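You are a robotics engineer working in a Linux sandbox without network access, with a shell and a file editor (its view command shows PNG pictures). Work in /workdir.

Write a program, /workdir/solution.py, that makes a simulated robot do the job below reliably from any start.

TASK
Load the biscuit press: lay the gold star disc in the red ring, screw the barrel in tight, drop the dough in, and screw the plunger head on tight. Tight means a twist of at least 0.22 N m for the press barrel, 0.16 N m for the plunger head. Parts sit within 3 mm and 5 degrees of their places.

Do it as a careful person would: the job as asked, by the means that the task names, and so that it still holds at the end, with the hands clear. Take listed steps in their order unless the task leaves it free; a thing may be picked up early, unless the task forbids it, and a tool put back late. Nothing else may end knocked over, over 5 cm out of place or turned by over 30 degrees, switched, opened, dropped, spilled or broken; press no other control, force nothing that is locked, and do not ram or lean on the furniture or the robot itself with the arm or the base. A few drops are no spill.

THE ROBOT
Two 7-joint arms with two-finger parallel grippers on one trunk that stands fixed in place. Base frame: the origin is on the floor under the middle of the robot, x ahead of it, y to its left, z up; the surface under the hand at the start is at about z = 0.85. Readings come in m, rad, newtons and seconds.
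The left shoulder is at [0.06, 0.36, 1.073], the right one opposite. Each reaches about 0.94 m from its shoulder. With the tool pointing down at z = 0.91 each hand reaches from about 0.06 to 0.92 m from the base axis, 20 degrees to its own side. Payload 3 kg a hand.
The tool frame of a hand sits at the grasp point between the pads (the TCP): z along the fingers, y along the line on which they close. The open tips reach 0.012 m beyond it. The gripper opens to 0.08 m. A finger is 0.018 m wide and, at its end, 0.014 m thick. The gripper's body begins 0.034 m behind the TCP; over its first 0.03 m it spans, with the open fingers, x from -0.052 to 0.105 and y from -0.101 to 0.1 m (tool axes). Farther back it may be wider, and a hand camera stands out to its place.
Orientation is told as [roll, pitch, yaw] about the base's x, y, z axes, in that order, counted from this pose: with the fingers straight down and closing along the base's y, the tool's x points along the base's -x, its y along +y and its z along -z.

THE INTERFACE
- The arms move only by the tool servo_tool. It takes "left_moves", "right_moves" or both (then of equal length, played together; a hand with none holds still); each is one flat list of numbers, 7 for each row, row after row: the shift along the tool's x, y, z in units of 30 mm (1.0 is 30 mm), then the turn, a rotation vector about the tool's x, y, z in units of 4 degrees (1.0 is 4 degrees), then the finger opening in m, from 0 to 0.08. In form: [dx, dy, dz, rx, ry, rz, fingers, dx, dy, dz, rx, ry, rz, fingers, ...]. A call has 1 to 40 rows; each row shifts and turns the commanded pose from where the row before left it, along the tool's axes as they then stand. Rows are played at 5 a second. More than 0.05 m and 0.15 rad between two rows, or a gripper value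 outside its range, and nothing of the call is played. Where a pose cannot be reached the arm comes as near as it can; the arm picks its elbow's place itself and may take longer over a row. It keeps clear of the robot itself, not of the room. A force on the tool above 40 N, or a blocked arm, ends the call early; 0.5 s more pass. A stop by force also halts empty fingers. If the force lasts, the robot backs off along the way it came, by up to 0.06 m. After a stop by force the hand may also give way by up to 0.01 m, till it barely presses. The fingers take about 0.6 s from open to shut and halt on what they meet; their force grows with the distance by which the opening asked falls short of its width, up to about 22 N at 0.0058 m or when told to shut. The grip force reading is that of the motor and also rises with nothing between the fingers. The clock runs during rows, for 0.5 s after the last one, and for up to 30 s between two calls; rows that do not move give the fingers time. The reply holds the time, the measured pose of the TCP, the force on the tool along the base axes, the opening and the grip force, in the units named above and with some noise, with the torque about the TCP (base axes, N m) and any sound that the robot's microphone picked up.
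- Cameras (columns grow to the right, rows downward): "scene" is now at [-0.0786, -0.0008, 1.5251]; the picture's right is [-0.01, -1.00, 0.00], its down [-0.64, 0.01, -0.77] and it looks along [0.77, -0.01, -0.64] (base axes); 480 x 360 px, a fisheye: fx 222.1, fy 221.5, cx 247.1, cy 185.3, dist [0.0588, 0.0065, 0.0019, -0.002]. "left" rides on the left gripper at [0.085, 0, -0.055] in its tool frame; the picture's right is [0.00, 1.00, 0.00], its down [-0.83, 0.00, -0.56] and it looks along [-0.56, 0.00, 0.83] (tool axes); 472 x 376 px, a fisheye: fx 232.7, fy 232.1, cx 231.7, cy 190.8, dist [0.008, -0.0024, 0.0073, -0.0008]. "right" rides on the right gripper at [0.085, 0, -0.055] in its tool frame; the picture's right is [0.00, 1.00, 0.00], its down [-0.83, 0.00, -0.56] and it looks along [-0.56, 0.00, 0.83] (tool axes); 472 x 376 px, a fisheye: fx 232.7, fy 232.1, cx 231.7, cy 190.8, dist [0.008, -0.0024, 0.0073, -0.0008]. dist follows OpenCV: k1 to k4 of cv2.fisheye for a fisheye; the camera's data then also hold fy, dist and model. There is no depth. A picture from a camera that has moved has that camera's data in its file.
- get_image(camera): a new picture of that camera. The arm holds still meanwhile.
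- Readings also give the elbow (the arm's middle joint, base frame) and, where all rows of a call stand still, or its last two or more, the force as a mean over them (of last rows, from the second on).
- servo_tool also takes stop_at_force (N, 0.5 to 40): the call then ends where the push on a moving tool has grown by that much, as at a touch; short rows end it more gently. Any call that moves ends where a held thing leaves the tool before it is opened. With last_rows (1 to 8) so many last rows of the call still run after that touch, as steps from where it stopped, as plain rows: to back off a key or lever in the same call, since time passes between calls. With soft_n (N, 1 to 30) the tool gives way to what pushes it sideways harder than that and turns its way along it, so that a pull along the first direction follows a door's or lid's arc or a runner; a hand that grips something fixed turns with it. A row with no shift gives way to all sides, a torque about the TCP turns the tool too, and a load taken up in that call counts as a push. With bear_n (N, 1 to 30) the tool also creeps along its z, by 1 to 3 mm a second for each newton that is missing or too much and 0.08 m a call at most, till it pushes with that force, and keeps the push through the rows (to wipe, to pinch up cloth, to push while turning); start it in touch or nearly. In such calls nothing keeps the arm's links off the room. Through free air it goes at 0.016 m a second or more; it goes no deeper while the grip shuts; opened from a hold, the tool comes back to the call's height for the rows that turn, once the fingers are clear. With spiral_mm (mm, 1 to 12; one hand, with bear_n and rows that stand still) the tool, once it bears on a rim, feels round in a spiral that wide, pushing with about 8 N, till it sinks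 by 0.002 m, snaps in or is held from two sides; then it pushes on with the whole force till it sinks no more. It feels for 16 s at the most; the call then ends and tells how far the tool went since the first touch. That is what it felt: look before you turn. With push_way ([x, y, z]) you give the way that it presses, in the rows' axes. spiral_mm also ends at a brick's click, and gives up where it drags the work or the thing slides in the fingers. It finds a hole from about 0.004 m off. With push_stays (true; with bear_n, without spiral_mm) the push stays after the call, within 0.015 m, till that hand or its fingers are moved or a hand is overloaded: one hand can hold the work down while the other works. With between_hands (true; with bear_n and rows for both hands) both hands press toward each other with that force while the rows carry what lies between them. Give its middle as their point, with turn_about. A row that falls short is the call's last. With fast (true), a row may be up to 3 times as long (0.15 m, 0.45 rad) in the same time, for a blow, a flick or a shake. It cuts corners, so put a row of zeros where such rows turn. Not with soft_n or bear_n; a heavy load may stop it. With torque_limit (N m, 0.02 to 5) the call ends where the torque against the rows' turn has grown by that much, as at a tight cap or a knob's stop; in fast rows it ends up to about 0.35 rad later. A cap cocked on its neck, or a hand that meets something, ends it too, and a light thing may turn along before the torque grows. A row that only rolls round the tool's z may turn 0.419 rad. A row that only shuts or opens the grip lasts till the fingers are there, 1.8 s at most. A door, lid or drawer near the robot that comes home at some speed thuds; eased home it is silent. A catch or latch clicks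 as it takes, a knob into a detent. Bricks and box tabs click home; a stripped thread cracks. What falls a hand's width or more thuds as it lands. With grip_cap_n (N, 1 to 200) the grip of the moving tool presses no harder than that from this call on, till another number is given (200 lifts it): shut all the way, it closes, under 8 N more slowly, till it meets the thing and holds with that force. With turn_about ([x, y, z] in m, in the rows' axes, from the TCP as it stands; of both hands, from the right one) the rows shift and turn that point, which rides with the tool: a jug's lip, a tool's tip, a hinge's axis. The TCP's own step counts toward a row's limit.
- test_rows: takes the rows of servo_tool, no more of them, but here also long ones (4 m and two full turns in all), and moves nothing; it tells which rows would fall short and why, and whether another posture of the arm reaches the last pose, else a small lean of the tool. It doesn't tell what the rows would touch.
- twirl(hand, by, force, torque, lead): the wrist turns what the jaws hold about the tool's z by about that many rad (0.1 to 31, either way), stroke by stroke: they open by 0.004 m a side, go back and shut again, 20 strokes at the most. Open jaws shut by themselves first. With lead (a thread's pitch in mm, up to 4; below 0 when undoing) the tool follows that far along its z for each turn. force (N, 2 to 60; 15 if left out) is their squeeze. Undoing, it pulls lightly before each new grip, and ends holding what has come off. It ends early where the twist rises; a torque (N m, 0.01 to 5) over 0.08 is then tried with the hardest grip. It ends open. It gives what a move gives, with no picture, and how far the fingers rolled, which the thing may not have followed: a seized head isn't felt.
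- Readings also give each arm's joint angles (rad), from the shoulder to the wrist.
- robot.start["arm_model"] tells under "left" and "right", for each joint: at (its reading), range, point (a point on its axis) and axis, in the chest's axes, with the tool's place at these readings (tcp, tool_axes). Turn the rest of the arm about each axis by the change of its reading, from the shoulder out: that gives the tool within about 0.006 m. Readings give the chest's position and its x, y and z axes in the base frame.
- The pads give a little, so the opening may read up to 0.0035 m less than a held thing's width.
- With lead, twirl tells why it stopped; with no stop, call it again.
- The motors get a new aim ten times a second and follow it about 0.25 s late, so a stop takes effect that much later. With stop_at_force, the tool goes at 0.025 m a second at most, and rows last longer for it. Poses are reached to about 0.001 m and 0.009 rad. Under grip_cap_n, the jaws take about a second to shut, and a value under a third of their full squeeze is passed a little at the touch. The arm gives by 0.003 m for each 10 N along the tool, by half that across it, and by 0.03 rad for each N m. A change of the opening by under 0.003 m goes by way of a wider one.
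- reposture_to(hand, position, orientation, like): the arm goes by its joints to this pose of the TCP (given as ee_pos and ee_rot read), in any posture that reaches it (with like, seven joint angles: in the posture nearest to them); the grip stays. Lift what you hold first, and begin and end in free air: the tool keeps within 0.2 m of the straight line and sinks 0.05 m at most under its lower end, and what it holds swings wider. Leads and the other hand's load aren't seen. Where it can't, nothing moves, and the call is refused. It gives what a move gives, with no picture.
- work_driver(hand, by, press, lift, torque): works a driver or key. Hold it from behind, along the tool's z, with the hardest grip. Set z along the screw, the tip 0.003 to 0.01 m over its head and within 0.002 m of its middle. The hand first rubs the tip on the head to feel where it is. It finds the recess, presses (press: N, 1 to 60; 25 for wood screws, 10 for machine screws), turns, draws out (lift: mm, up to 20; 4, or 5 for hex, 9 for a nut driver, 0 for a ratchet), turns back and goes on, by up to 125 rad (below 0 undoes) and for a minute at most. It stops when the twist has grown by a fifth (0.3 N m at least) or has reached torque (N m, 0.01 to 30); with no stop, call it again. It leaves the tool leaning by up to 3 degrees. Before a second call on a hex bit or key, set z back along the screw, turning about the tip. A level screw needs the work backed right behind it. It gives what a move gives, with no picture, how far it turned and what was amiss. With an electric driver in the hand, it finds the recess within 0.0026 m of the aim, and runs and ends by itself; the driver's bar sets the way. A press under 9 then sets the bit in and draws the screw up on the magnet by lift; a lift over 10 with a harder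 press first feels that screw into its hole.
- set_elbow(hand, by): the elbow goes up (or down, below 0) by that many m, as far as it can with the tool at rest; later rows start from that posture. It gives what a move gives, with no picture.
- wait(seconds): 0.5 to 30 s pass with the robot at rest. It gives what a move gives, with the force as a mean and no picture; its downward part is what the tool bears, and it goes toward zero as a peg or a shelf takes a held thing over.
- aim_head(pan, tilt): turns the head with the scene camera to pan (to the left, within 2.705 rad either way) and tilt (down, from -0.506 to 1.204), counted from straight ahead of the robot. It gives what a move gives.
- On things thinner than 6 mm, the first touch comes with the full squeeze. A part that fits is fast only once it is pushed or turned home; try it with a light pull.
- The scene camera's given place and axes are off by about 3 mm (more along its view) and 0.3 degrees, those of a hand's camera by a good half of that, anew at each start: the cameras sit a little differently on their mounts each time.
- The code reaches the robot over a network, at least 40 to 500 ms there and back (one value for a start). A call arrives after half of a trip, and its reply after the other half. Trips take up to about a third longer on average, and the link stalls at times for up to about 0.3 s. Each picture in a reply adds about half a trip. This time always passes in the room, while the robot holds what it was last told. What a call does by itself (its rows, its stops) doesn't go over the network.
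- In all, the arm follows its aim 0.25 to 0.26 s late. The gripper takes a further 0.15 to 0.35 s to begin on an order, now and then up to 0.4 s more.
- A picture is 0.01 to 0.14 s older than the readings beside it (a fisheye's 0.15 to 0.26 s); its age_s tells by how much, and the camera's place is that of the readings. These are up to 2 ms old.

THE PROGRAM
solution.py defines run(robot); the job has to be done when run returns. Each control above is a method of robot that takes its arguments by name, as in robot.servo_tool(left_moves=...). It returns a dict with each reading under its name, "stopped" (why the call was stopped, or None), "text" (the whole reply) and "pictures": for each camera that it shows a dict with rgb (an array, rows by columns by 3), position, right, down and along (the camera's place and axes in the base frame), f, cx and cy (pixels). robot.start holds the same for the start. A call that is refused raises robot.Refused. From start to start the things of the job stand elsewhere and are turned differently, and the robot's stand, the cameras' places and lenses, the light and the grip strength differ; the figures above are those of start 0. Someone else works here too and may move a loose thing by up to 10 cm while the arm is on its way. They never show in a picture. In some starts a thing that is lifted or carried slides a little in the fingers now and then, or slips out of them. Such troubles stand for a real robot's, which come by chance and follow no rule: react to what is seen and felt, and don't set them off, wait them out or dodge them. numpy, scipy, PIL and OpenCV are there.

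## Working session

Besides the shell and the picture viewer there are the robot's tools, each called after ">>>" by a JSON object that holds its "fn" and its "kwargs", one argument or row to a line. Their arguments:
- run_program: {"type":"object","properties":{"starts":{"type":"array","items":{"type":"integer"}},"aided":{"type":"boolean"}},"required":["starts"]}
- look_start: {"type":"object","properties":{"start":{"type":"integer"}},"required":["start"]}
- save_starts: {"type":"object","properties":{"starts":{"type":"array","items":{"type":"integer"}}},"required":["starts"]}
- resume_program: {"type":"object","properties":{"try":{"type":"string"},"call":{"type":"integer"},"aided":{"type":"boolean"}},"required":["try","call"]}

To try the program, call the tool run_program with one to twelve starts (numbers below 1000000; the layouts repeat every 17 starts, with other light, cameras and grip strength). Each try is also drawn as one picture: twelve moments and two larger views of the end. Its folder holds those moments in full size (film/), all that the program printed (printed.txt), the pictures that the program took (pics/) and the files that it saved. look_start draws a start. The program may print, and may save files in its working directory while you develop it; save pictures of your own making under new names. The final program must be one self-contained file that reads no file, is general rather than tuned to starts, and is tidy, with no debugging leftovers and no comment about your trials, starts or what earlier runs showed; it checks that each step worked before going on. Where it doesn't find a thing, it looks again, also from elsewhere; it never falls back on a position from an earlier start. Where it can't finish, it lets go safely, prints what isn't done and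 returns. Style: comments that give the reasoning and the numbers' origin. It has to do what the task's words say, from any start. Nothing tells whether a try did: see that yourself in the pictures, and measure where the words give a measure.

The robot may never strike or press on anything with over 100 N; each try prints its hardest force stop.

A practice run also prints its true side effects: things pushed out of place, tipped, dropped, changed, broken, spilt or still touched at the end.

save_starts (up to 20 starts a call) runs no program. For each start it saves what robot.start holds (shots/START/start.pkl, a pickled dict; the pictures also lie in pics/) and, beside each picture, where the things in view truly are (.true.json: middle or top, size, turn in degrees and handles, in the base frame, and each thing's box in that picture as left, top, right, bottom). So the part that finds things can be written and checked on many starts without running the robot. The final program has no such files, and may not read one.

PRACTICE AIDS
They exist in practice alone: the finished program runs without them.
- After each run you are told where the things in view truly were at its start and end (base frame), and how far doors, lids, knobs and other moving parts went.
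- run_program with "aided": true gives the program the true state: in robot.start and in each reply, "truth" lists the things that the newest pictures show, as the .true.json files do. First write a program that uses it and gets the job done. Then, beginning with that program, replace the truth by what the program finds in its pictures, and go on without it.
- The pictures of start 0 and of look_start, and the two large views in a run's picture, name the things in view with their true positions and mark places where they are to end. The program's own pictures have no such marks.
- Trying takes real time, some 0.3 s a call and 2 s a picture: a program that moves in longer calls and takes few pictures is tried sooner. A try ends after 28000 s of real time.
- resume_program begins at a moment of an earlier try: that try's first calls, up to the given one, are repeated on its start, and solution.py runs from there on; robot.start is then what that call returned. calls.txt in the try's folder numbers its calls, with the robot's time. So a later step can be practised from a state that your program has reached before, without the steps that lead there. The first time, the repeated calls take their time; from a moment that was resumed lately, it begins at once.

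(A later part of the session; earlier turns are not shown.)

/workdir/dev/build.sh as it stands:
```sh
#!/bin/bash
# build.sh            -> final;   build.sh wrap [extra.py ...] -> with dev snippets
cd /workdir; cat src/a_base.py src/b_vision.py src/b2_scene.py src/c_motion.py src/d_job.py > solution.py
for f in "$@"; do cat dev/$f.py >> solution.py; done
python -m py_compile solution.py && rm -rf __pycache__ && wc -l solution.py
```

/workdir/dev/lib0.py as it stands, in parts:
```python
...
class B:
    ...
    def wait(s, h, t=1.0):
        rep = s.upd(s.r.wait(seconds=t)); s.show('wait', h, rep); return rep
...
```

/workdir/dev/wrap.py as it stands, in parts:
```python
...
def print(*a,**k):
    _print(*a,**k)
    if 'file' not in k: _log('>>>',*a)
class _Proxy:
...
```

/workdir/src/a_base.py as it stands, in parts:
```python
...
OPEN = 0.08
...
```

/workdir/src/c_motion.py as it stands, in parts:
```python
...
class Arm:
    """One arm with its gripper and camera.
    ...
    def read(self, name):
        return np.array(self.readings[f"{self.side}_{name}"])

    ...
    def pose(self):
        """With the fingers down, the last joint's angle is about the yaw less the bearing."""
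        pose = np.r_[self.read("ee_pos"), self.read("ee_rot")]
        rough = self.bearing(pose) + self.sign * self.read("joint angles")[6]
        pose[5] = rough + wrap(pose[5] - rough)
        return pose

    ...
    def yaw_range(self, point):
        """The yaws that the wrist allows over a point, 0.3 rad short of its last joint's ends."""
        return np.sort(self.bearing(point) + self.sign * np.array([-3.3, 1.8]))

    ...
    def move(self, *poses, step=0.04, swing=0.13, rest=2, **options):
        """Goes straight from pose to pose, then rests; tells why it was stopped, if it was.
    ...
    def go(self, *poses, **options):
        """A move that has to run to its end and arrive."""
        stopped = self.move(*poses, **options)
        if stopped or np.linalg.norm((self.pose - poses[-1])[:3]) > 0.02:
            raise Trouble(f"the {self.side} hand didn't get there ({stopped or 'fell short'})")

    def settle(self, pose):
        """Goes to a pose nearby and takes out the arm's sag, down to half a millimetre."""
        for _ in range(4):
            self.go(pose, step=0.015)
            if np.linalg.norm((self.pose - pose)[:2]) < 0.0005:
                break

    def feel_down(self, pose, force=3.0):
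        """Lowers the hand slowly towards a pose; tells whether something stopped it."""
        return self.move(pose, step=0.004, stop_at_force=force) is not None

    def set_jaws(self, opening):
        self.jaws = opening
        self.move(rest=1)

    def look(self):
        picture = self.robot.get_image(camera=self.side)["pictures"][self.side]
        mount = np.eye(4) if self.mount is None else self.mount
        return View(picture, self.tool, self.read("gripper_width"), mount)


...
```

```bash
cd /workdir && cut -c1-210 runs/019_start0/log.txt | head -120
```

```text
 10   13.4 survey [] set() head [ 0.744 -0.034  0.85 ] err [-1.6 -0.5  0.5] tilt 0.0/0; barrel [ 0.554 -0.193  0.85 ] err [-5.1  0.3  0. ] tilt 0.0/0; ring [0.619 0.068 0.85 ] err [-1.8 -1.2  0.5] tilt 0.0/0; d
 17   38.6 calibrate left sup 0.90 sight 1.00 err [ 0.4 -0.6  0.5] tilt 0.0/0 [0.8 1.7 0.8]
 24   58.0 calibrate right sup 0.87 sight 1.00 err [0.7 0.6 0.5] tilt 0.0/0 [0.9 2.6 6.2]
 34   76.8 survey [] set() head [ 0.747 -0.034  0.85 ] err [ 1.3 -0.1  0.5] tilt 0.0/0; barrel [ 0.559 -0.192  0.85 ] err [-0.4  0.8  0. ] tilt 0.0/0; ring [0.622 0.069 0.85 ] err [1.3 0.3 0.5] tilt 0.0/0; disc
 34   76.8 >>> Done: find the parts and set the ring up
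 37   93.2 follow approach disc True sup 1.00 sight 1.00 err [0.5 0.4 1.8] tilt 0.5/0
 39   95.4 follow approach disc True sup 1.00 sight 1.00 err [ 0.7 -0.4  1.2] tilt 1.2/0
 42  100.7 feel_down False [0.6453 0.273  0.8778] foot None
 43  100.7 follow close_on disc True sup 0.98 sight 1.00 err [ 1.  -0.5  1.3] tilt 1.0/0
 48  107.8 PICKED disc left [ 0.6448  0.2741  0.8778  0.002   0.002  -0.998 ] w 0.0529 F 22.0
 50  111.3 held disc sup 1.00 sight 0.75 err [ 1.4 -0.5  0.1] tilt 0.7/1 foot in tool [-1.3  0.1  5. ]
 50  111.3 follow put_on ring True sup 0.92 sight 0.82 err [ 0.8 -0.4  0.5] tilt 0.0/0
 53  114.4 held disc sup 1.00 sight 0.75 err [ 1.6 -0.4  0.7] tilt 0.3/1 foot in tool [-1.1 -0.   5.1]
 53  114.4 follow put_on ring True sup 0.96 sight 0.50 err [ 1.  -0.8  0.5] tilt 0.0/0
 55  117.3 feel_down True [0.6204 0.0685 0.8891] foot [0.6214 0.068  0.884 ]
 58  119.9 follow lay_disc disc True sup 1.00 sight 0.61 err [-0.2  0.2  1.6] tilt 0.7/0
 58  119.9 >>> Done: lay the star disc in the ring
 61  126.9 follow approach barrel True sup 0.81 sight 0.72 err [-0.2  0.5  0. ] tilt 0.0/0
 63  128.8 follow approach barrel True sup 0.80 sight 0.73 err [0.1 0.6 0. ] tilt 0.0/0
 66  135.3 feel_down False [ 0.56   -0.1946  0.938 ] foot None
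 67  135.3 follow close_on barrel True sup 0.78 sight 0.49 err [0.6 0.6 0. ] tilt 0.0/0
 69  138.7 PICKED barrel right [ 0.5599 -0.1921  0.9383  0.003   0.      0.263 ] w 0.055 F 21.7
 71  142.6 held barrel sup 0.85 sight 0.48 err [-0.5  0.6 -0.4] tilt 0.6/0 foot in tool [ 1.6  0.6 88.3]
 71  142.6 follow put_on ring True sup 0.86 sight 0.61 err [0.4 0.8 0.5] tilt 0.0/0
 75  147.0 held barrel sup 0.85 sight 0.48 err [ 0.3  0.4 -0.5] tilt 0.1/1 foot in tool [ 1.7  0.4 88.3]
 75  147.0 follow put_on ring True sup 1.00 sight 0.61 err [0.2 0.8 0.5] tilt 0.0/0
 79  152.4 feel_down True [0.6223 0.0688 0.9622] foot [0.6217 0.0688 0.8739]
 83  161.7 follow approach barrel True sup 0.89 sight 0.68 err [0.  0.5 1.2] tilt 0.2/0
 85  167.2 feel_down False [0.6225 0.0694 0.9571] foot None
 86  167.2 follow close_on barrel True sup 0.82 sight 0.42 err [0.1 0.9 1.6] tilt 0.6/0
 92  182.3 twist 5.10 12 [0.6225 0.0697 0.9545] q7 1.299 F [ 1.8  2.1 12.8] T 0.05
 97  194.8 follow close_on barrel True sup 0.81 sight 0.35 err [0.6 1.9 1.1] tilt 0.3/0
100  206.0 twist 5.10 12 [0.6242 0.0704 0.951 ] q7 1.295 F [ 3.1  1.9 13.1] T 0.04
105  218.1 follow close_on barrel True sup 0.75 sight 0.31 err [0.  1.5 1.5] tilt 0.5/0
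111  233.0 twist 5.10 12 [0.6242 0.0697 0.9484] q7 1.286 F [ 3.1  0.5 12.8] T 0.03
116  245.4 follow close_on barrel False sup 0.38 sight 0.34 err [-1.   1.4  1. ] tilt 0.0/0
116  245.4 >>> Looking again, because the barrel isn't where it was.
126  265.9 survey [] {'disc'} head [ 0.747 -0.034  0.85 ] err [1.3 0.2 0.5] tilt 0.0/0; barrel [0.624 0.068 0.868] err [-0.1  0.1  1.2] tilt 0.0/0; ring [0.624 0.068 0.85 ] err [-0.1  0.1  0.5] tilt 0.0/0; doug
129  278.9 follow approach barrel True sup 0.92 sight 0.64 err [-0.5 -0.9  0.8] tilt 0.6/0
131  280.3 follow approach barrel True sup 0.90 sight 0.67 err [-0.3 -0.2  0.8] tilt 0.3/0
134  287.2 feel_down False [0.6239 0.0673 0.9492] foot None
135  287.2 follow close_on barrel True sup 0.79 sight 0.35 err [-0.6 -0.5  1.7] tilt 0.6/0
138  298.4 twist 5.10 12 [0.6245 0.0662 0.9452] q7 -3.466 F [ 2.6 -2.3  9.2] T 0.08
143  310.7 follow close_on barrel True sup 0.80 sight 0.35 err [-0.6 -0.7  1.4] tilt 0.2/0
146  315.0 twist 0.28 28 [0.6228 0.0665 0.9467] q7 0.963 F [ 1.2 -1.8 19.2] T 0.09
147  316.0 twist 0.28 28 [0.6233 0.0674 0.9421] q7 0.691 F [ 3.1 -2.3 17.6] T 0.11
148  317.1 twist 0.28 28 [0.6226 0.0671 0.9408] q7 0.431 F [-3.9 -1.8 27.4] T 0.21
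149  318.1 twist 0.28 28 [0.6235 0.0678 0.9406] q7 0.166 F [-2.7  1.3 27.5] T 0.15
150  319.1 twist 0.28 28 [0.6233 0.0675 0.9406] q7 -0.094 F [-4.6  1.1 26.9] T 0.2
151  320.1 twist 0.28 28 [0.6237 0.0679 0.9406] q7 -0.358 F [-3.2  2.  28.5] T 0.23
152  321.2 twist 0.28 28 [0.6242 0.0678 0.9407] q7 -0.618 F [ 0.2  0.8 28. ] T 0.22
153  322.2 twist 0.28 28 [0.6239 0.0677 0.9407] q7 -0.88 F [ 0.3  1.  28.6] T 0.29
154  323.2 twist 0.28 28 [0.6237 0.0675 0.9407] q7 -1.143 F [-3.   1.2 25.9] T 0.15
155  324.2 twist 0.28 28 [0.6239 0.0674 0.9407] q7 -1.4 F [-0.7  0.3 27.1] T 0.29
156  325.2 twist 0.28 28 [0.6236 0.0671 0.9407] q7 -1.656 F [-1.   0.6 26. ] T 0.28
157  326.5 twist 0.28 28 [0.624  0.0669 0.9407] q7 -1.918 F [-0.4  1.  27.5] T 0.22
158  327.5 twist 0.28 28 [0.6238 0.0669 0.9407] q7 -2.18 F [-2.7  1.6 27.3] T 0.16
159  328.7 twist 0.28 28 [0.624  0.0667 0.9407] q7 -2.44 F [-2.4  1.6 27.8] T 0.15
160  329.8 twist 0.28 28 [0.6237 0.0673 0.9407] q7 -2.698 F [-5.1  3.  26.2] T 0.16
161  331.1 twist 0.28 28 [0.624  0.0672 0.9407] q7 -2.955 F [-1.6  1.4 27.3] T 0.28
162  332.1 twist 0.28 28 [0.6246 0.0674 0.9405] q7 -3.217 F [-1.4  1.3 27.5] T 0.24
163  333.3 twist 0.28 28 [0.6245 0.0677 0.9405] q7 -3.48 F [-2.3  4.6 27.5] T 0.18
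168  345.4 follow close_on barrel True sup 0.67 sight 0.32 err [-0.6 -2.2 -0.9] tilt 0.6/0
173  352.2 twist 0.28 28 [0.6205 0.0668 0.943 ] q7 0.934 F [ 0.4 -0.6 19.3] T 0.12
174  353.3       | stopped in row 2 (left hand): the force on the tool passed its limit at 40 N (the readings are from after the stop); the commanded pose is now the measured one
174  353.3 twist 0.28 28 [0.6216 0.0669 0.941 ] q7 0.813 F [-0.2  0.5  2. ] T -0.02
174  353.3 >>> Looking again, because the turn was cut short (stopped in row 2 (left hand): the force on the tool passed its limit at 40 N (the readings are from after the stop); the commanded pose is now the m
184  367.3 survey [] {'disc'} head [ 0.747 -0.034  0.85 ] err [1.3 0.1 0.5] tilt 0.0/0; barrel [0.622 0.068 0.866] err [ 0.2 -0.1  1.2] tilt 0.0/0; ring [0.622 0.068 0.85 ] err [ 0.2 -0.1  0.5] tilt 0.0/0; doug
187  379.9 follow approach barrel True sup 0.91 sight 0.65 err [ 0.2 -0.6  0.8] tilt 0.3/0
189  381.3 follow approach barrel True sup 0.91 sight 0.66 err [-0.2 -0.5  1.1] tilt 0.3/0
191  386.9 feel_down False [0.6233 0.0677 0.9464] foot None
192  386.9 follow close_on barrel True sup 0.73 sight 0.32 err [-0.9 -1.8  0.8] tilt 1.2/0
195  391.8       | stopped in row 2 (left hand): the force on the tool passed its limit at 40 N (the readings are from after the stop); the commanded pose is now the measured one
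195  391.8 twist 0.28 28 [0.623  0.0665 0.9443] q7 0.918 F [0.5 0.4 1.2] T 0.01
195  391.8 >>> Looking again, because the turn was cut short (stopped in row 2 (left hand): the force on the tool passed its limit at 40 N (the readings are from after the stop); the commanded pose is now the m
205  405.8 survey [] {'disc'} head [ 0.747 -0.034  0.85 ] err [1.4 0.2 0.5] tilt 0.0/0; barrel [0.623 0.068 0.866] err [ 0.3 -0.2  1.1] tilt 0.0/0; ring [0.623 0.068 0.85 ] err [ 0.3 -0.2  0.5] tilt 0.0/0; doug
208  418.4 follow approach barrel True sup 0.91 sight 0.63 err [-0.2 -1.   1. ] tilt 0.4/0
210  419.8 follow approach barrel True sup 0.90 sight 0.65 err [ 0.  -0.8  0.7] tilt 0.4/0
212  425.4 feel_down False [0.6244 0.0663 0.9471] foot None
213  425.4 follow close_on barrel True sup 0.66 sight 0.38 err [-1.3 -3.   0.7] tilt 1.5/0
218  432.0 twist 0.28 28 [0.6229 0.0647 0.9437] q7 0.909 F [-1.3  0.  15.9] T 0.2
219  433.0 twist 0.28 28 [0.6229 0.065  0.9408] q7 0.634 F [-2.   0.  22.8] T 0.21
220  434.0 twist 0.28 28 [0.6227 0.0643 0.9409] q7 0.365 F [-3.1 -1.6 28.9] T 0.24
221  435.0 twist 0.28 28 [0.6231 0.0651 0.9405] q7 0.098 F [-2.4 -0.1 25.5] T 0.32
222  436.1 twist 0.28 28 [0.6238 0.0655 0.9408] q7 -0.173 F [-0.2 -0.7 28.7] T 0.23
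223  437.1 twist 0.28 28 [0.6239 0.0654 0.9408] q7 -0.443 F [-2.   0.9 28.6] T 0.19
224  438.1 twist 0.28 28 [0.6242 0.0658 0.9408] q7 -0.709 F [-2.7 -0.3 27.6] T 0.27
225  439.1 twist 0.28 28 [0.6242 0.0656 0.9408] q7 -0.977 F [-0.1 -0.9 29.3] T 0.26
225  439.1 >>> The barrel is tight at 0.25 N m.
229  443.2 follow screw_on barrel True sup 0.93 sight 0.69 err [-0.1 -0.1  1.1] tilt 0.4/0
229  443.2 >>> Done: screw the barrel in tight
232  450.6 follow approach dough True sup 0.96 sight 1.00 err [0.  0.4 0. ] tilt 0.0/0
234  452.4 follow approach dough False sup 0.00 sight 1.00 err [ 58.  -63.6   0. ] tilt 0.0/0
234  452.4 >>> Looking again, because the dough isn't where it was.
244  468.7 survey [] {'disc'} head [ 0.747 -0.034  0.85 ] err [1.4 0.  0.5] tilt 0.0/0; barrel [0.623 0.064 0.866] err [ 0.2 -0.1  1. ] tilt 0.0/0; ring [0.623 0.064 0.85 ] err [ 0.2 -0.1  0.5] tilt 0.0/0; doug
246  478.9 follow approach dough True sup 0.98 sight 1.00 err [-0.4  1.5  0. ] tilt 0.0/0
248  480.7 follow approach dough True sup 0.85 sight 1.00 err [0.2 1.4 0. ] tilt 0.0/0
253  489.3 feel_down False [ 0.6599 -0.0882  0.9047] foot None
254  489.3 follow close_on dough True sup 0.70 sight 0.93 err [-0.3  1.2  0. ] tilt 0.0/0
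256  492.6 PICKED dough right [ 0.659  -0.089   0.9039 -0.002   0.      0.372 ] w 0.0415 F 21.8
258  496.3 held dough sup 0.83 sight 0.56 err [1.3 1.  0. ] tilt 0.7/0 foot in tool [-1.1  0.6 53.9]
258  496.3 follow put_on ring+barrel True sup 0.80 sight 0.49 err [-0.   0.3  1. ] tilt 0.0/0
260  498.1 held dough sup 0.81 sight 0.59 err [0.7 0.8 0.1] tilt 0.5/1 foot in tool [-1.   0.4 53.9]
260  498.1 follow put_on ring+barrel True sup 0.69 sight 0.50 err [-0.9 -0.1  1. ] tilt 0.0/0
264  505.6 feel_down True [0.6229 0.0631 0.9875] foot [0.6227 0.0631 0.9336]
268  509.6 follow drop_dough ring+barrel True sup 0.84 sight 0.63 err [-0.5  0.5  1. ] tilt 0.0/0
268  509.6 >>> Done: drop the dough in
270  512.7 follow approach head True sup 0.90 sight 0.92 err [0.1 0.6 0.5] tilt 0.0/0
272  514.5 follow approach head True sup 0.98 sight 0.95 err [0.3 0.8 0.5] tilt 0.0/0
275  520.0 feel_down False [ 0.7468 -0.0341  0.9477] foot None
276  520.0 follow close_on head True sup 1.00 sight 0.96 err [0.2 0.6 0.5] tilt 0.0/0
279  524.3 PICKED head right [ 0.7463 -0.0338  0.9501  0.     -0.25    1.304 ] w 0.0134 F 21.7
281  528.2 held head sup 0.99 sight 0.75 err [ 0.4  1.  -0.1] tilt 0.7/0 foot in tool [25.6  0.8 96.8]
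281  528.2 follow put_on ring+barrel True sup 0.67 sight 0.37 err [-1.1  0.5  1. ] tilt 0.0/0
285  532.4 held head sup 0.98 sight 0.75 err [ 0.2  0.9 -0.2] tilt 0.3/1 foot in tool [25.2  1.1 96.8]
285  532.4 follow put_on ring+barrel True sup 0.85 sight 0.31 err [-0.3  1.   1. ] tilt 0.0/0
288  536.8 feel_down True [0.6229 0.0643 1.0722] foot [0.6228 0.0658 0.9722]
292  546.5 follow approach head True sup 0.90 sight 0.91 err [-0.3  1.1 -0.8] tilt 0.5/0
294  550.7 feel_down False [0.6222 0.0656 1.0711] foot None
295  550.7 follow close_on head True sup 0.97 sight 0.96 err [ 0.   1.1 -0. ] tilt 0.7/0
```

```bash
cd /workdir && grep -h TIGHT runs/01[0-6]*/printed.txt | cut -c1-200; sed -n 121,170p runs/019_start0/log.txt | cut -c1-150
cat > dev/x_torque.py <<'E'
def run(robot):
    robot=_Proxy(robot); arm=Arm(robot,'left',dict(robot.start)); _S['job']=type('J',(),{'held':None})
    def T(n=4):
        v=[]
        for _ in range(n): arm.readings.update(robot.wait(seconds=0.5)); v.append(float(arm.read('wrist_torque')[2]))
        return v
    def rel():
        arm.look(); t=_S['truth']; return t['press barrel']['yaw'],t['press foot ring']['yaw'],t['press barrel']['yaw']-t['press foot ring']['yaw']
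    print('free',T(8),rel())
    p=arm.pose; p[:2]=_S['truth']['press barrel']['centre'][:2]; arm.settle(p)
    print(arm.feel_down(arm.pose-[0,0,.012,0,0,0]),arm.pose)
    arm.set_jaws(0)
    for press,lim in ((20,.15),(20,.19),(20,.23),(30,.24),(30,.28),(30,.32),(30,.36)):
        arm.move(rest=3,bear_n=1); arm.set_jaws(OPEN); p=arm.pose; p[5]=arm.yaw_range(p)[1]-2.5; arm.go(p); arm.set_jaws(0)
        arm.move(rest=3,bear_n=15); arm.move(rest=3,bear_n=press); t0=T(3); y=arm.pose[5]
        st=arm.move(arm.pose-[0,0,0,0,0,2.0],swing=0.06,rest=0,bear_n=press,torque_limit=lim)
        print(press,lim,'before',t0,'turned %.2f'%(y-arm.pose[5]),st and st[:90],'F',arm.read('ft_force'),'T',arm.read('wrist_torque')[2],T(4),rel())
E
dev/build.sh wrap x_torque
```

```text
  TIGHT barrel [0.1, 0.28, 0.23, 0.25, 0.21, 0.16, 0.21, 0.23] [-1.3, -2.1, 24.0] grip 36.1
  TIGHT head [0.17, 0.26, 0.25, 0.25, 0.14, 0.22, 0.13, 0.27] [0.9, -1.2, 22.5] grip 37.9
  TIGHT barrel [-0.07, 0.18, 0.17, 0.2, 0.21, 0.22, 0.29, 0.3] [-0.9, -2.5, 29.1] grip 30.6
301  565.3 twist 4.88 10 [0.6229 0.0628 1.0692] q7 1.304 F [-0.7 -1.8 11. ] T -0.01
305  574.4 follow close_on head True sup 1.00 sight 0.96 err [0.1 1.3 1.1] tilt 0.4/0
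310  585.2 twist 3.14 10 [0.6221 0.0643 1.0683] q7 1.326 F [-0.6 -1.5 10.3] T -0.01
314  594.3 follow close_on head True sup 1.00 sight 0.96 err [0.4 0.5 0.8] tilt 0.5/0
317  602.6 twist 3.14 10 [0.6219 0.063  1.0669] q7 1.323 F [ 0.4 -1.2 12.4] T -0.03
321  611.5 follow close_on head True sup 0.99 sight 0.96 err [0.6 0.8 1.3] tilt 0.4/0
327  623.5 twist 3.13 10 [0.6219 0.0639 1.065 ] q7 1.323 F [-1.1 -2.7  8.7] T -0.05
331  632.4 follow close_on head True sup 1.00 sight 0.96 err [0.1 1.4 0.8] tilt 0.4/0
336  643.4 twist 3.14 10 [0.6216 0.0649 1.0644] q7 1.326 F [-1.  -2.2 10.4] T -0.03
340  652.4 follow close_on head True sup 0.99 sight 0.96 err [0.2 0.6 1.4] tilt 0.4/0
344  657.8 twist 0.28 22 [0.6206 0.0656 1.0637] q7 -1.428 F [-2.4 -1.5 16.9] T 0.03
345  658.8 twist 0.28 22 [0.6208 0.0658 1.0633] q7 -1.168 F [-2.4 -1.4 21.1] T -0.01
346  659.9 twist 0.28 22 [0.6207 0.0659 1.0627] q7 -0.901 F [-0.7 -1.2 20.8] T 0.08
347  660.9 twist 0.28 22 [0.621  0.0658 1.0621] q7 -0.634 F [-2.2  0.2 21.2] T 0.04
348  662.0 twist 0.28 22 [0.621  0.0656 1.0619] q7 -0.368 F [-0.1  0.4 21.6] T 0.18
349  663.0 twist 0.28 22 [0.621  0.0659 1.06  ] q7 -0.101 F [-0.5 -1.2 16.6] T -0.29
350  664.1 twist 0.28 22 [0.6208 0.0657 1.0579] q7 0.168 F [ 0.6 -0.1 18.7] T 0.22
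351  665.2 twist 0.28 22 [0.6215 0.0663 1.0574] q7 0.44 F [ 0.4  1.2 21.7] T 0.2
352  666.2 twist 0.28 22 [0.6215 0.066  1.057 ] q7 0.71 F [-0.7  0.  21.8] T 0.2
353  667.3 twist 0.28 22 [0.621  0.0659 1.0567] q7 0.986 F [ 0.6  2.1 21.4] T 0.2
354  668.4 twist 0.28 22 [0.6214 0.0654 1.0566] q7 1.257 F [ 0.6  0.6 20.4] T 0.25
354  668.4 >>> The head is tight at 0.21 N m.
358  672.8 follow screw_on head True sup 0.90 sight 0.91 err [-0.4  0.5 -0.7] tilt 0.3/0
358  672.8 >>> Done: screw the plunger head on tight
359  676.6 end, cpu 64.408605643
1264 solution.py
```

>>> {"fn": "resume_program", "kwargs": {
  "try": "019_start0",
  "call": 143,
  "aided": true
}}

```text
start 0: the program ran to its end; ended at 447 s after 117 calls; force stops 0; side effects: press barrel is still touched; picture: runs/020_start0/film.png
truly, at the start (base frame, m): press foot ring middle [0.621, 0.069, 0.863], turned -72.0 degrees; star disc middle [0.644, 0.274, 0.873], turned -89.0 degrees; chilled dough log middle [0.717, -0.154, 0.885], turned -179.0 degrees; press barrel middle [0.559, -0.193, 0.905], turned -160.0 degrees; plunger head middle [0.746, -0.034, 0.902], turned 75.0 degrees; ribbon disc middle [0.645, 0.202, 0.873], turned -89.0 degrees; disc stand middle [0.644, 0.274, 0.861], turned -89.0 degrees; flower disc middle [0.643, 0.346, 0.873], turned -89.0 degrees; dough dish middle [0.568, -0.035, 0.857], turned -90.0 degrees
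truly, at the end (base frame, m): press foot ring middle [0.637, 0.065, 0.864], turned 146.0 degrees; chilled dough log middle [0.717, -0.154, 0.885], turned -179.0 degrees; press barrel middle [0.637, 0.065, 0.92], turned 70.0 degrees; plunger head middle [0.746, -0.034, 0.902], turned 75.0 degrees; dough dish middle [0.568, -0.035, 0.857], turned -90.0 degrees; ribbon disc middle [0.645, 0.202, 0.873], turned -89.0 degrees; disc stand middle [0.644, 0.274, 0.861], turned -89.0 degrees; flower disc middle [0.643, 0.346, 0.873], turned -89.0 degrees; tapered steel bowl middle [0.91, -0.03, 0.88], turned -90.0 degrees; drying cloth middle [0.902, 0.239, 0.851]
free [-0.01, 0.01, -0.04, -0.01, -0.01, 0.01, 0.02, -0.03] (132.0, -155.0, 287.0)
True [ 0.6238  0.0682  0.9411 -0.006  -0.002   1.319 ]
20 0.15 before [0.01, 0.0, 0.02] turned 0.05 stopped in row 3 (left hand): the torque grew by the amount asked; the commanded pose is n F [0.9 0.  1.3] T 0.04 [0.03, 0.01, -0.02, 0.03] (101.0, 175.0, -74.0)
20 0.19 before [0.01, 0.02, 0.0] turned 0.08 stopped in row 3 (left hand): the torque grew by the amount asked; the commanded pose is n F [-1.7  0.4  2.1] T -0.03 [0.02, 0.02, 0.0, 0.02] (98.0, 172.0, -74.0)
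20 0.23 before [-0.01, 0.06, 0.0] turned 0.12 stopped in row 3 (left hand): the torque grew by the amount asked; the commanded pose is n F [0.1 0.  0.5] T 0.0 [0.0, 0.0, 0.03, 0.01] (93.0, 168.0, -75.0)
30 0.24 before [-0.09, -0.03, -0.02] turned 0.04 stopped in row 3 (left hand): the torque grew by the amount asked; the commanded pose is n F [-0.9 -0.3  0.5] T 0.01 [-0.02, 0.04, 0.01, 0.03] (90.0, 165.0, -75.0)
30 0.28 before [0.01, 0.01, 0.02] turned 0.08 stopped in row 3 (left hand): the torque grew by the amount asked; the commanded pose is n F [0.7 0.4 0.8] T 0.02 [-0.02, -0.02, 0.02, -0.02] (85.0, 161.0, -76.0)
30 0.32 before [0.01, 0.03, 0.05] turned 0.13 stopped in row 3 (left hand): the torque grew by the amount asked; the commanded pose is n F [0.5 0.7 3.3] T -0.05 [-0.02, 0.0, 0.02, 0.01] (78.0, 154.0, -76.0)
30 0.36 before [-0.01, 0.01, -0.04] turned 0.14 stopped in row 4 (left hand): the torque grew by the amount asked; the commanded pose is n F [-1.  -0.1  0.8] T 0.0 [0.02, -0.01, 0.01, 0.02] (70.0, 146.0, -76.0)
```

```bash
cd /workdir && cat dev/e4.py dev/e5.py; for r in runs/00[6-9]* runs/01[0-5]*; do echo $r $(wc -l < $r/printed.txt) $(wc -l < $r/calls.txt); done
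```

```text
def side(az,tilt): return rz(np.radians(az))@(ry(-np.radians(90-tilt))@DOWN)
def run(robot):
    b = B(robot); h='right'
    def rel():
        b.pic('scene'); return (b.truth[BAR]['yaw']-b.truth[RING]['yaw'])%360, b.truth[RING]['yaw']
    p,R=b.pose(h)
    b.go(h,p+[0,0,0.04],R,still=2); b.sync(h)
    p,R=b.pose(h)
    b.go(h,[0.62,0.0,1.1],yawR(0),still=2); b.tr(RING,BAR)
    r=b.T(RING)
    S=side(-80,8)
    b.go('left',[0.6,0.25,1.15],yawR(-80))
    b.go('left',r-0.12*S[:,2]+[0,0,0.05],S,still=2); b.pic('left'); b.pic('scene')
    b.go('left',r-0.06*S[:,2],S,still=2); b.pic('left'); b.pic('scene')
    b.go('left',r-0.005*S[:,2],S,step=0.01,still=2,stop_at_force=5); b.pic('left'); b.pic('scene')
    print(b.last['left_joint angles'])
    b.fingers('left',0.0); b.wait(h); b.tr(RING,BAR)
    def seq(deg,n):
        out=[]
        for i in range(n):
            rep=b.upd(robot.servo_tool(right_moves=[0,0,0,0,0,deg/4,0]))
            b.extra(rep)
            out.append((rel(),rep['right_wrist_torque'][2],rep['left_wrist_torque'][2]))
        print(deg,' '.join('%d/%d:%.2f(%.2f)'%(o[0][0],o[0][1],o[1],o[2]) for o in out))
    seq(-1,12)
    seq(-3,8)
    seq(3,5)
    seq(1,20)
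def run(robot):
    b = B(robot); h='right'
    p,R=b.pose(h)
    b.cmd[h]=(p-[0,0,0.018],R)
    b.go(h,p,R); b.fingers(h,0.08); b.go(h,p+[0,0,0.1],yawR(0),still=2); b.sync(h)
    b.tr(BAR,DOUGH)
    R=yawR(90)
    for _ in range(2):
        c=b.T(DOUGH); b.go(h,[c[0],c[1],1.02],R,still=2); b.tr(DOUGH)
    b.go(h,[c[0],c[1],0.917],R,step=0.02,still=1); b.fingers(h,0.0,grip_cap_n=10); b.pic(h)
    b.go(h,[c[0],c[1],1.06],R,still=3); b.tr(DOUGH,BAR); c=b.T(BAR)
    b.go(h,[c[0],c[1],1.06],R,still=2); b.pic(h)
    b.go(h,[c[0],c[1],0.992],R,step=0.01,still=2,stop_at_force=4); b.pic(h); b.tr(DOUGH)
    b.fingers(h,0.06); b.pic(h); b.go(h,[c[0],c[1],1.03],R,grip=0.08,still=2); b.pic(h)
    b.go(h,[c[0]+0.07*0,c[1]+0.08,1.08],R,still=2); b.pic(h); b.tr(DOUGH,BAR)
    R=yawR(b.truth[HEAD]['yaw'])
    for _ in range(2):
        c=b.T(HEAD); b.go(h,[c[0],c[1],1.05],R,still=2); b.tr(HEAD)
    b.pic(h)
    b.go(h,[c[0],c[1],0.95],R,step=0.02,still=1); b.pic(h); b.fingers(h,0.0,grip_cap_n=200); b.pic(h)
    b.go(h,[c[0],c[1],1.10],R,still=3); b.tr(HEAD,BAR); c=b.T(BAR)
    b.go(h,[c[0],c[1],1.10],R,still=2); b.pic(h); b.tr(HEAD)
    S=rz(np.radians(-80))@ry(-np.radians(56))@rz(np.pi)@DOWN
    b.go('left',[0.55,0.3,1.15],yawR(90)); b.cam_go('left',[c[0]-0.03,c[1]+0.17,1.08],rz(np.radians(-80))@ry(-np.radians(110))@rz(np.pi)@DOWN); b.pic('left')
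    b.go(h,[c[0],c[1],1.06],R,step=0.002,stop_at_force=4); b.pic(h); b.pic('left'); b.tr(HEAD,BAR)
runs/006_start0 50 111
runs/007_start0 28 129
runs/008_start0 25 177
runs/009_start0 12 315
runs/010_start0 70 421
runs/011_start0 17 421
runs/012_start0 39 361
runs/013_start0 82 434
runs/014_start0 14 380
runs/015_start0 48 435
```

```bash
cd /workdir && for r in 008 009 011; do echo == $r; cut -c1-700 runs/${r}_start0/printed.txt | grep -v "^ *|" | tail -14; done; tail -32 runs/009_start0/solution.py
```

```text
== 008
turn 28 0.40 r [0.6348, 0.0782, 0.9409] [-0.1 -1.4 53.5] F [0.6, -2.7, 27.4] T [-0.36, 0.32, 0.29] w 0.0552 22.0 t 248.5
   Tz [0.21, 0.17, 0.17, 0.13, 0.13, 0.12] F [ 1.2 -3.  26.3] T [-0.32  0.27  0.16]
   ring -103.0 [0.635, 0.079, 0.863] bar 161.0 rel 264.0
turn 28 0.35 r [0.6352, 0.0786, 0.9409] [-0.1 -1.4 38.6] F [0.6, -1.6, 27.3] T [-0.35, 0.04, 0.36] w 0.0552 21.4 t 262.3
   Tz [0.25, 0.19, 0.17, 0.13, 0.11, 0.13] F [ 1.2 -1.4 27.8] T [-0.36  0.05  0.16]
   ring -117.0 [0.636, 0.079, 0.863] bar 146.0 rel 263.0
turn 28 0.30 r [0.6366, 0.0773, 0.9407] [ 0.  -1.4 23.5] F [4.6, -2.1, 26.6] T [-0.64, 0.02, 0.29] w 0.0552 21.6 t 275.8
   Tz [0.19, 0.12, 0.11, 0.13, 0.16, 0.07] F [ 3.1 -1.8 28. ] T [-0.63  0.06  0.13]
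   ring -131.0 [0.637, 0.078, 0.863] bar 131.0 rel 262.0
turn 28 0.27 r [0.6371, 0.077, 0.9407] [ 0.1 -1.4  8.5] F [4.1, -3.9, 27.3] T [-0.93, 0.06, 0.29] w 0.0552 22.2 t 287.9
   Tz [0.19, 0.18, 0.12, 0.07, 0.11, 0.12] F [ 4.3 -3.8 28.2] T [-0.92  0.07  0.13]
   ring -146.0 [0.638, 0.077, 0.864] bar 116.0 rel 262.0
turn 28 0.24 r [0.6372, 0.0759, 0.9407] [ 0.  -1.2  1.9] F [0.2, -0.1, 1.1] T [-0.14, 0.1, -0.05] w 0.0552 21.9 t 298.7
   ring -152.0 [0.638, 0.076, 0.864] bar 110.0 rel 262.0
== 009
numpy/_core/fromnumeric.py:3860: RuntimeWarning: Mean of empty slice.
  return _methods._mean(a, axis=axis, dtype=dtype,
numpy/_core/_methods.py:144: RuntimeWarning: invalid value encountered in scalar divide
  ret = ret.dtype.type(ret / rcount)
28 0 262/-148:0.00(27) mean nan
28 -2 262/-146:-0.22(28) 262/-144:-0.23(27) 263/-143:-0.26(27) 263/-141:-0.30(27) 263/-139:-0.23(26) 263/-137:-0.25(28) 263/-135:-0.30(27) 263/-133:-0.33(28) 263/-131:-0.27(26) 264/-130:-0.30(28) mean -0.274
28 -6 263/-123:-0.16(29) 264/-118:-0.34(27) 264/-112:-0.30(29) 264/-106:-0.35(28) 264/-100:-0.18(27) 264/-94:-0.23(28) 265/-89:-0.32(28) 264/-82:-0.23(29) 264/-77:-0.25(26) 265/-71:-0.27(27) 264/-65:-0.32(28) 265/-60:-0.30(28) mean -0.281
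28 6 265/-65:0.03(28) 265/-71:0.18(28) 265/-77:0.32(29) 264/-82:0.37(27) 264/-88:0.31(26) 264/-94:0.29(28) 264/-100:0.29(27) 264/-106:0.27(27) mean 0.290
8 -6 264/-100:-0.05(9) 264/-94:-0.13(8) 265/-89:-0.08(7) 264/-83:-0.07(8) 265/-77:-0.06(8) 264/-71:-0.13(9) 265/-65:-0.10(7) 265/-59:-0.09(7) mean -0.094
8 6 265/-65:0.05(6) 265/-71:0.11(7) 264/-76:0.12(7) 265/-83:0.06(6) 265/-89:0.08(8) 265/-95:0.14(8) 265/-101:0.08(6) 265/-107:0.06(8) mean 0.093
28 6 264/-112:0.11(29) 264/-118:0.29(27) mean 0.290
28 2 264/-120:0.22(27) 264/-121:0.28(28) 264/-123:0.22(26) 264/-125:0.24(27) 264/-127:0.25(27) 263/-129:0.25(28) 264/-131:0.28(27) 263/-133:0.30(27) 263/-135:0.26(29) 263/-137:0.25(28) 263/-139:0.26(27) 263/-141:0.32(29) 263/-142:0.26(28) 263/-144:0.31(28) 263/-146:0.33(29) 262/-148:0.27(27) 262/-150:0.34(27) 262/-152:0.22(26) 263/-154:0.28(27) 263/-156:0.30(27) mean 0.275
== 011
   TRUTH {'name': 'press barrel', 'centre': [0.619, -0.001, 1.08], 'yaw': 108.0, 'tilt': 1, 'foot_top_z': [1.024, 1.136]}
go err [ 0.8 -0.1  0. ] 0.2 l [0.6008, 0.2499, 1.15] [  0.1   0.  -80.2] F [0.0, -0.2, 0.3] T [0.04, 0.03, -0.01] w 0.0801 0.0 t 393.6
go err [-0.5 -0.1 -0. ] 0.3 l [0.5969, 0.1159, 1.0907] [  0.6 -81.8 -80.4] F [0.2, 0.2, 0.3] T [0.0, -0.03, -0.02] w 0.0801 0.1 t 397.0
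go err [-1.   1.1 -0.1] 0.3 l [0.6067, 0.0586, 1.0323] [  0.6 -81.8 -80.4] F [0.6, -0.3, -0.9] T [0.02, -0.01, 0.01] w 0.0801 0.1 t 398.9
go err [-0.6  0.5 -0.7] 0.3 l [0.6165, 0.0044, 1.024] [  0.6 -81.8 -80.4] F [-0.1, 0.1, 1.2] T [-0.02, 0.0, 0.0] w 0.0801 0.0 t 402.6
[0.323, 0.318, 0.037, 2.082, 1.878, 1.1, -2.44]
fingers 0.000 l [0.6168, 0.0043, 1.0241] [  0.6 -81.8 -80.4] F [-0.5, 0.6, 0.6] T [-0.05, 0.06, -0.03] w 0.0656 10.6 t 404.5
wait r [0.619, -0.0006, 1.101] [-0.2  0.2 -0.1] F [0.9, -0.2, -1.4] T [0.0, 0.07, -0.03] w 0.0552 21.7 t 406.1
   TRUTH {'name': 'press foot ring', 'centre': [0.618, -0.001, 1.024], 'yaw': -155.0, 'tilt': 1, 'foot_top_z': [1.009, 1.038]}
   TRUTH {'name': 'press barrel', 'centre': [0.619, -0.001, 1.08], 'yaw': 108.0, 'tilt': 1, 'foot_top_z': [1.024, 1.136]}
-1 263/-154:-0.32(0.35) 263/-153:-0.33(0.39) 263/-152:-0.40(0.39) 262/-151:-0.36(0.41) 262/-150:-0.33(0.37) 263/-149:-0.34(0.35) 263/-149:-0.44(0.41) 264/-149:-0.41(0.45) 263/-149:-0.23(0.22) 263/-149:-0.15(0.19) 263/-149:-0.04(0.08) 264/-149:-0.31(0.33)
-3 265/-149:-0.45(0.42) 268/-149:-0.23(0.22) 271/-149:-0.10(0.10) 276/-150:-0.03(0.07) 279/-150:-0.03(0.04) 282/-150:-0.02(0.00) 285/-150:0.00(0.03) 288/-150:-0.01(0.06)
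3 285/-150:0.03(0.01) 282/-150:0.02(-0.04) 279/-150:0.03(0.00) 276/-150:0.02(0.01) 273/-150:0.06(-0.05)
1 272/-150:0.10(-0.07) 271/-150:0.13(-0.14) 271/-151:0.18(-0.14) 270/-151:0.16(-0.15) 270/-152:0.18(-0.16) 269/-152:0.21(-0.18) 269/-153:0.19(-0.19) 269/-154:0.18(-0.14) 269/-155:0.13(-0.14) 268/-155:0.24(-0.22) 268/-156:0.11(-0.17) 268/-157:0.13(-0.12) 268/-158:0.10(-0.12) 267/-158:0.20(-0.24) 267/-159:0.23(-0.24) 266/-159:0.32(-0.28) 266/-160:0.32(-0.32) 266/-160:0.36(-0.33) 266/-161:0.34(-0.32) 266/-162:0.38(-0.36)
        s.show('go err %s %.1f' % (np.round((q-p)*1000,1), np.degrees(Rot.from_matrix(Q.T@R).magnitude())), h, rep)
        return rep
    def fingers(s, h, w, **kw):
        rep = s.play(h, [[0,0,0,0,0,0,w]], **kw)
        s.show('fingers %.3f'%w, h, rep)
        return rep
    def pic(s, c, name=None):
        rep = s.upd(s.r.get_image(camera=c))
        return rep['pictures'][c]
    def wait(s, h, t=1.0):
        rep = s.upd(s.r.wait(seconds=t)); s.show('wait', h, rep); return rep
    def cam_go(s, h, cam_pos, R):
        return s.go(h, np.array(cam_pos) - R @ np.array([0.085,0,-0.055]), R, still=2)
RING,DISC,BAR,DOUGH,HEAD='press foot ring','star disc','press barrel','chilled dough log','plunger head'
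def run(robot):
    b = B(robot); h='right'
    def rel():
        b.pic('scene'); return (b.truth[BAR]['yaw']-b.truth[RING]['yaw'])%360, b.truth[RING]['yaw']
    def seq(F,deg,n):
        out=[]
        for i in range(n):
            rep=b.upd(robot.servo_tool(right_moves=[0,0,0,0,0,deg/8,0]*2+[0,0,0,0,0,0,0]*(i==0)*4,bear_n=F))
            out.append((rel(),rep['right_wrist_torque'][2],rep['right_ft_force'][2]))
        print(F,deg,' '.join('%d/%d:%.2f(%d)'%(o[0][0],o[0][1],o[1],o[2]) for o in out), 'mean %.3f'%np.mean([o[1] for o in out[1:]]))
    seq(28,0,1)
    seq(28,-2,10)
    seq(28,-6,12)
    seq(28,6,8)
    seq(8,-6,8)
    seq(8,6,8)
    seq(28,6,2)
    seq(28,2,20)
```

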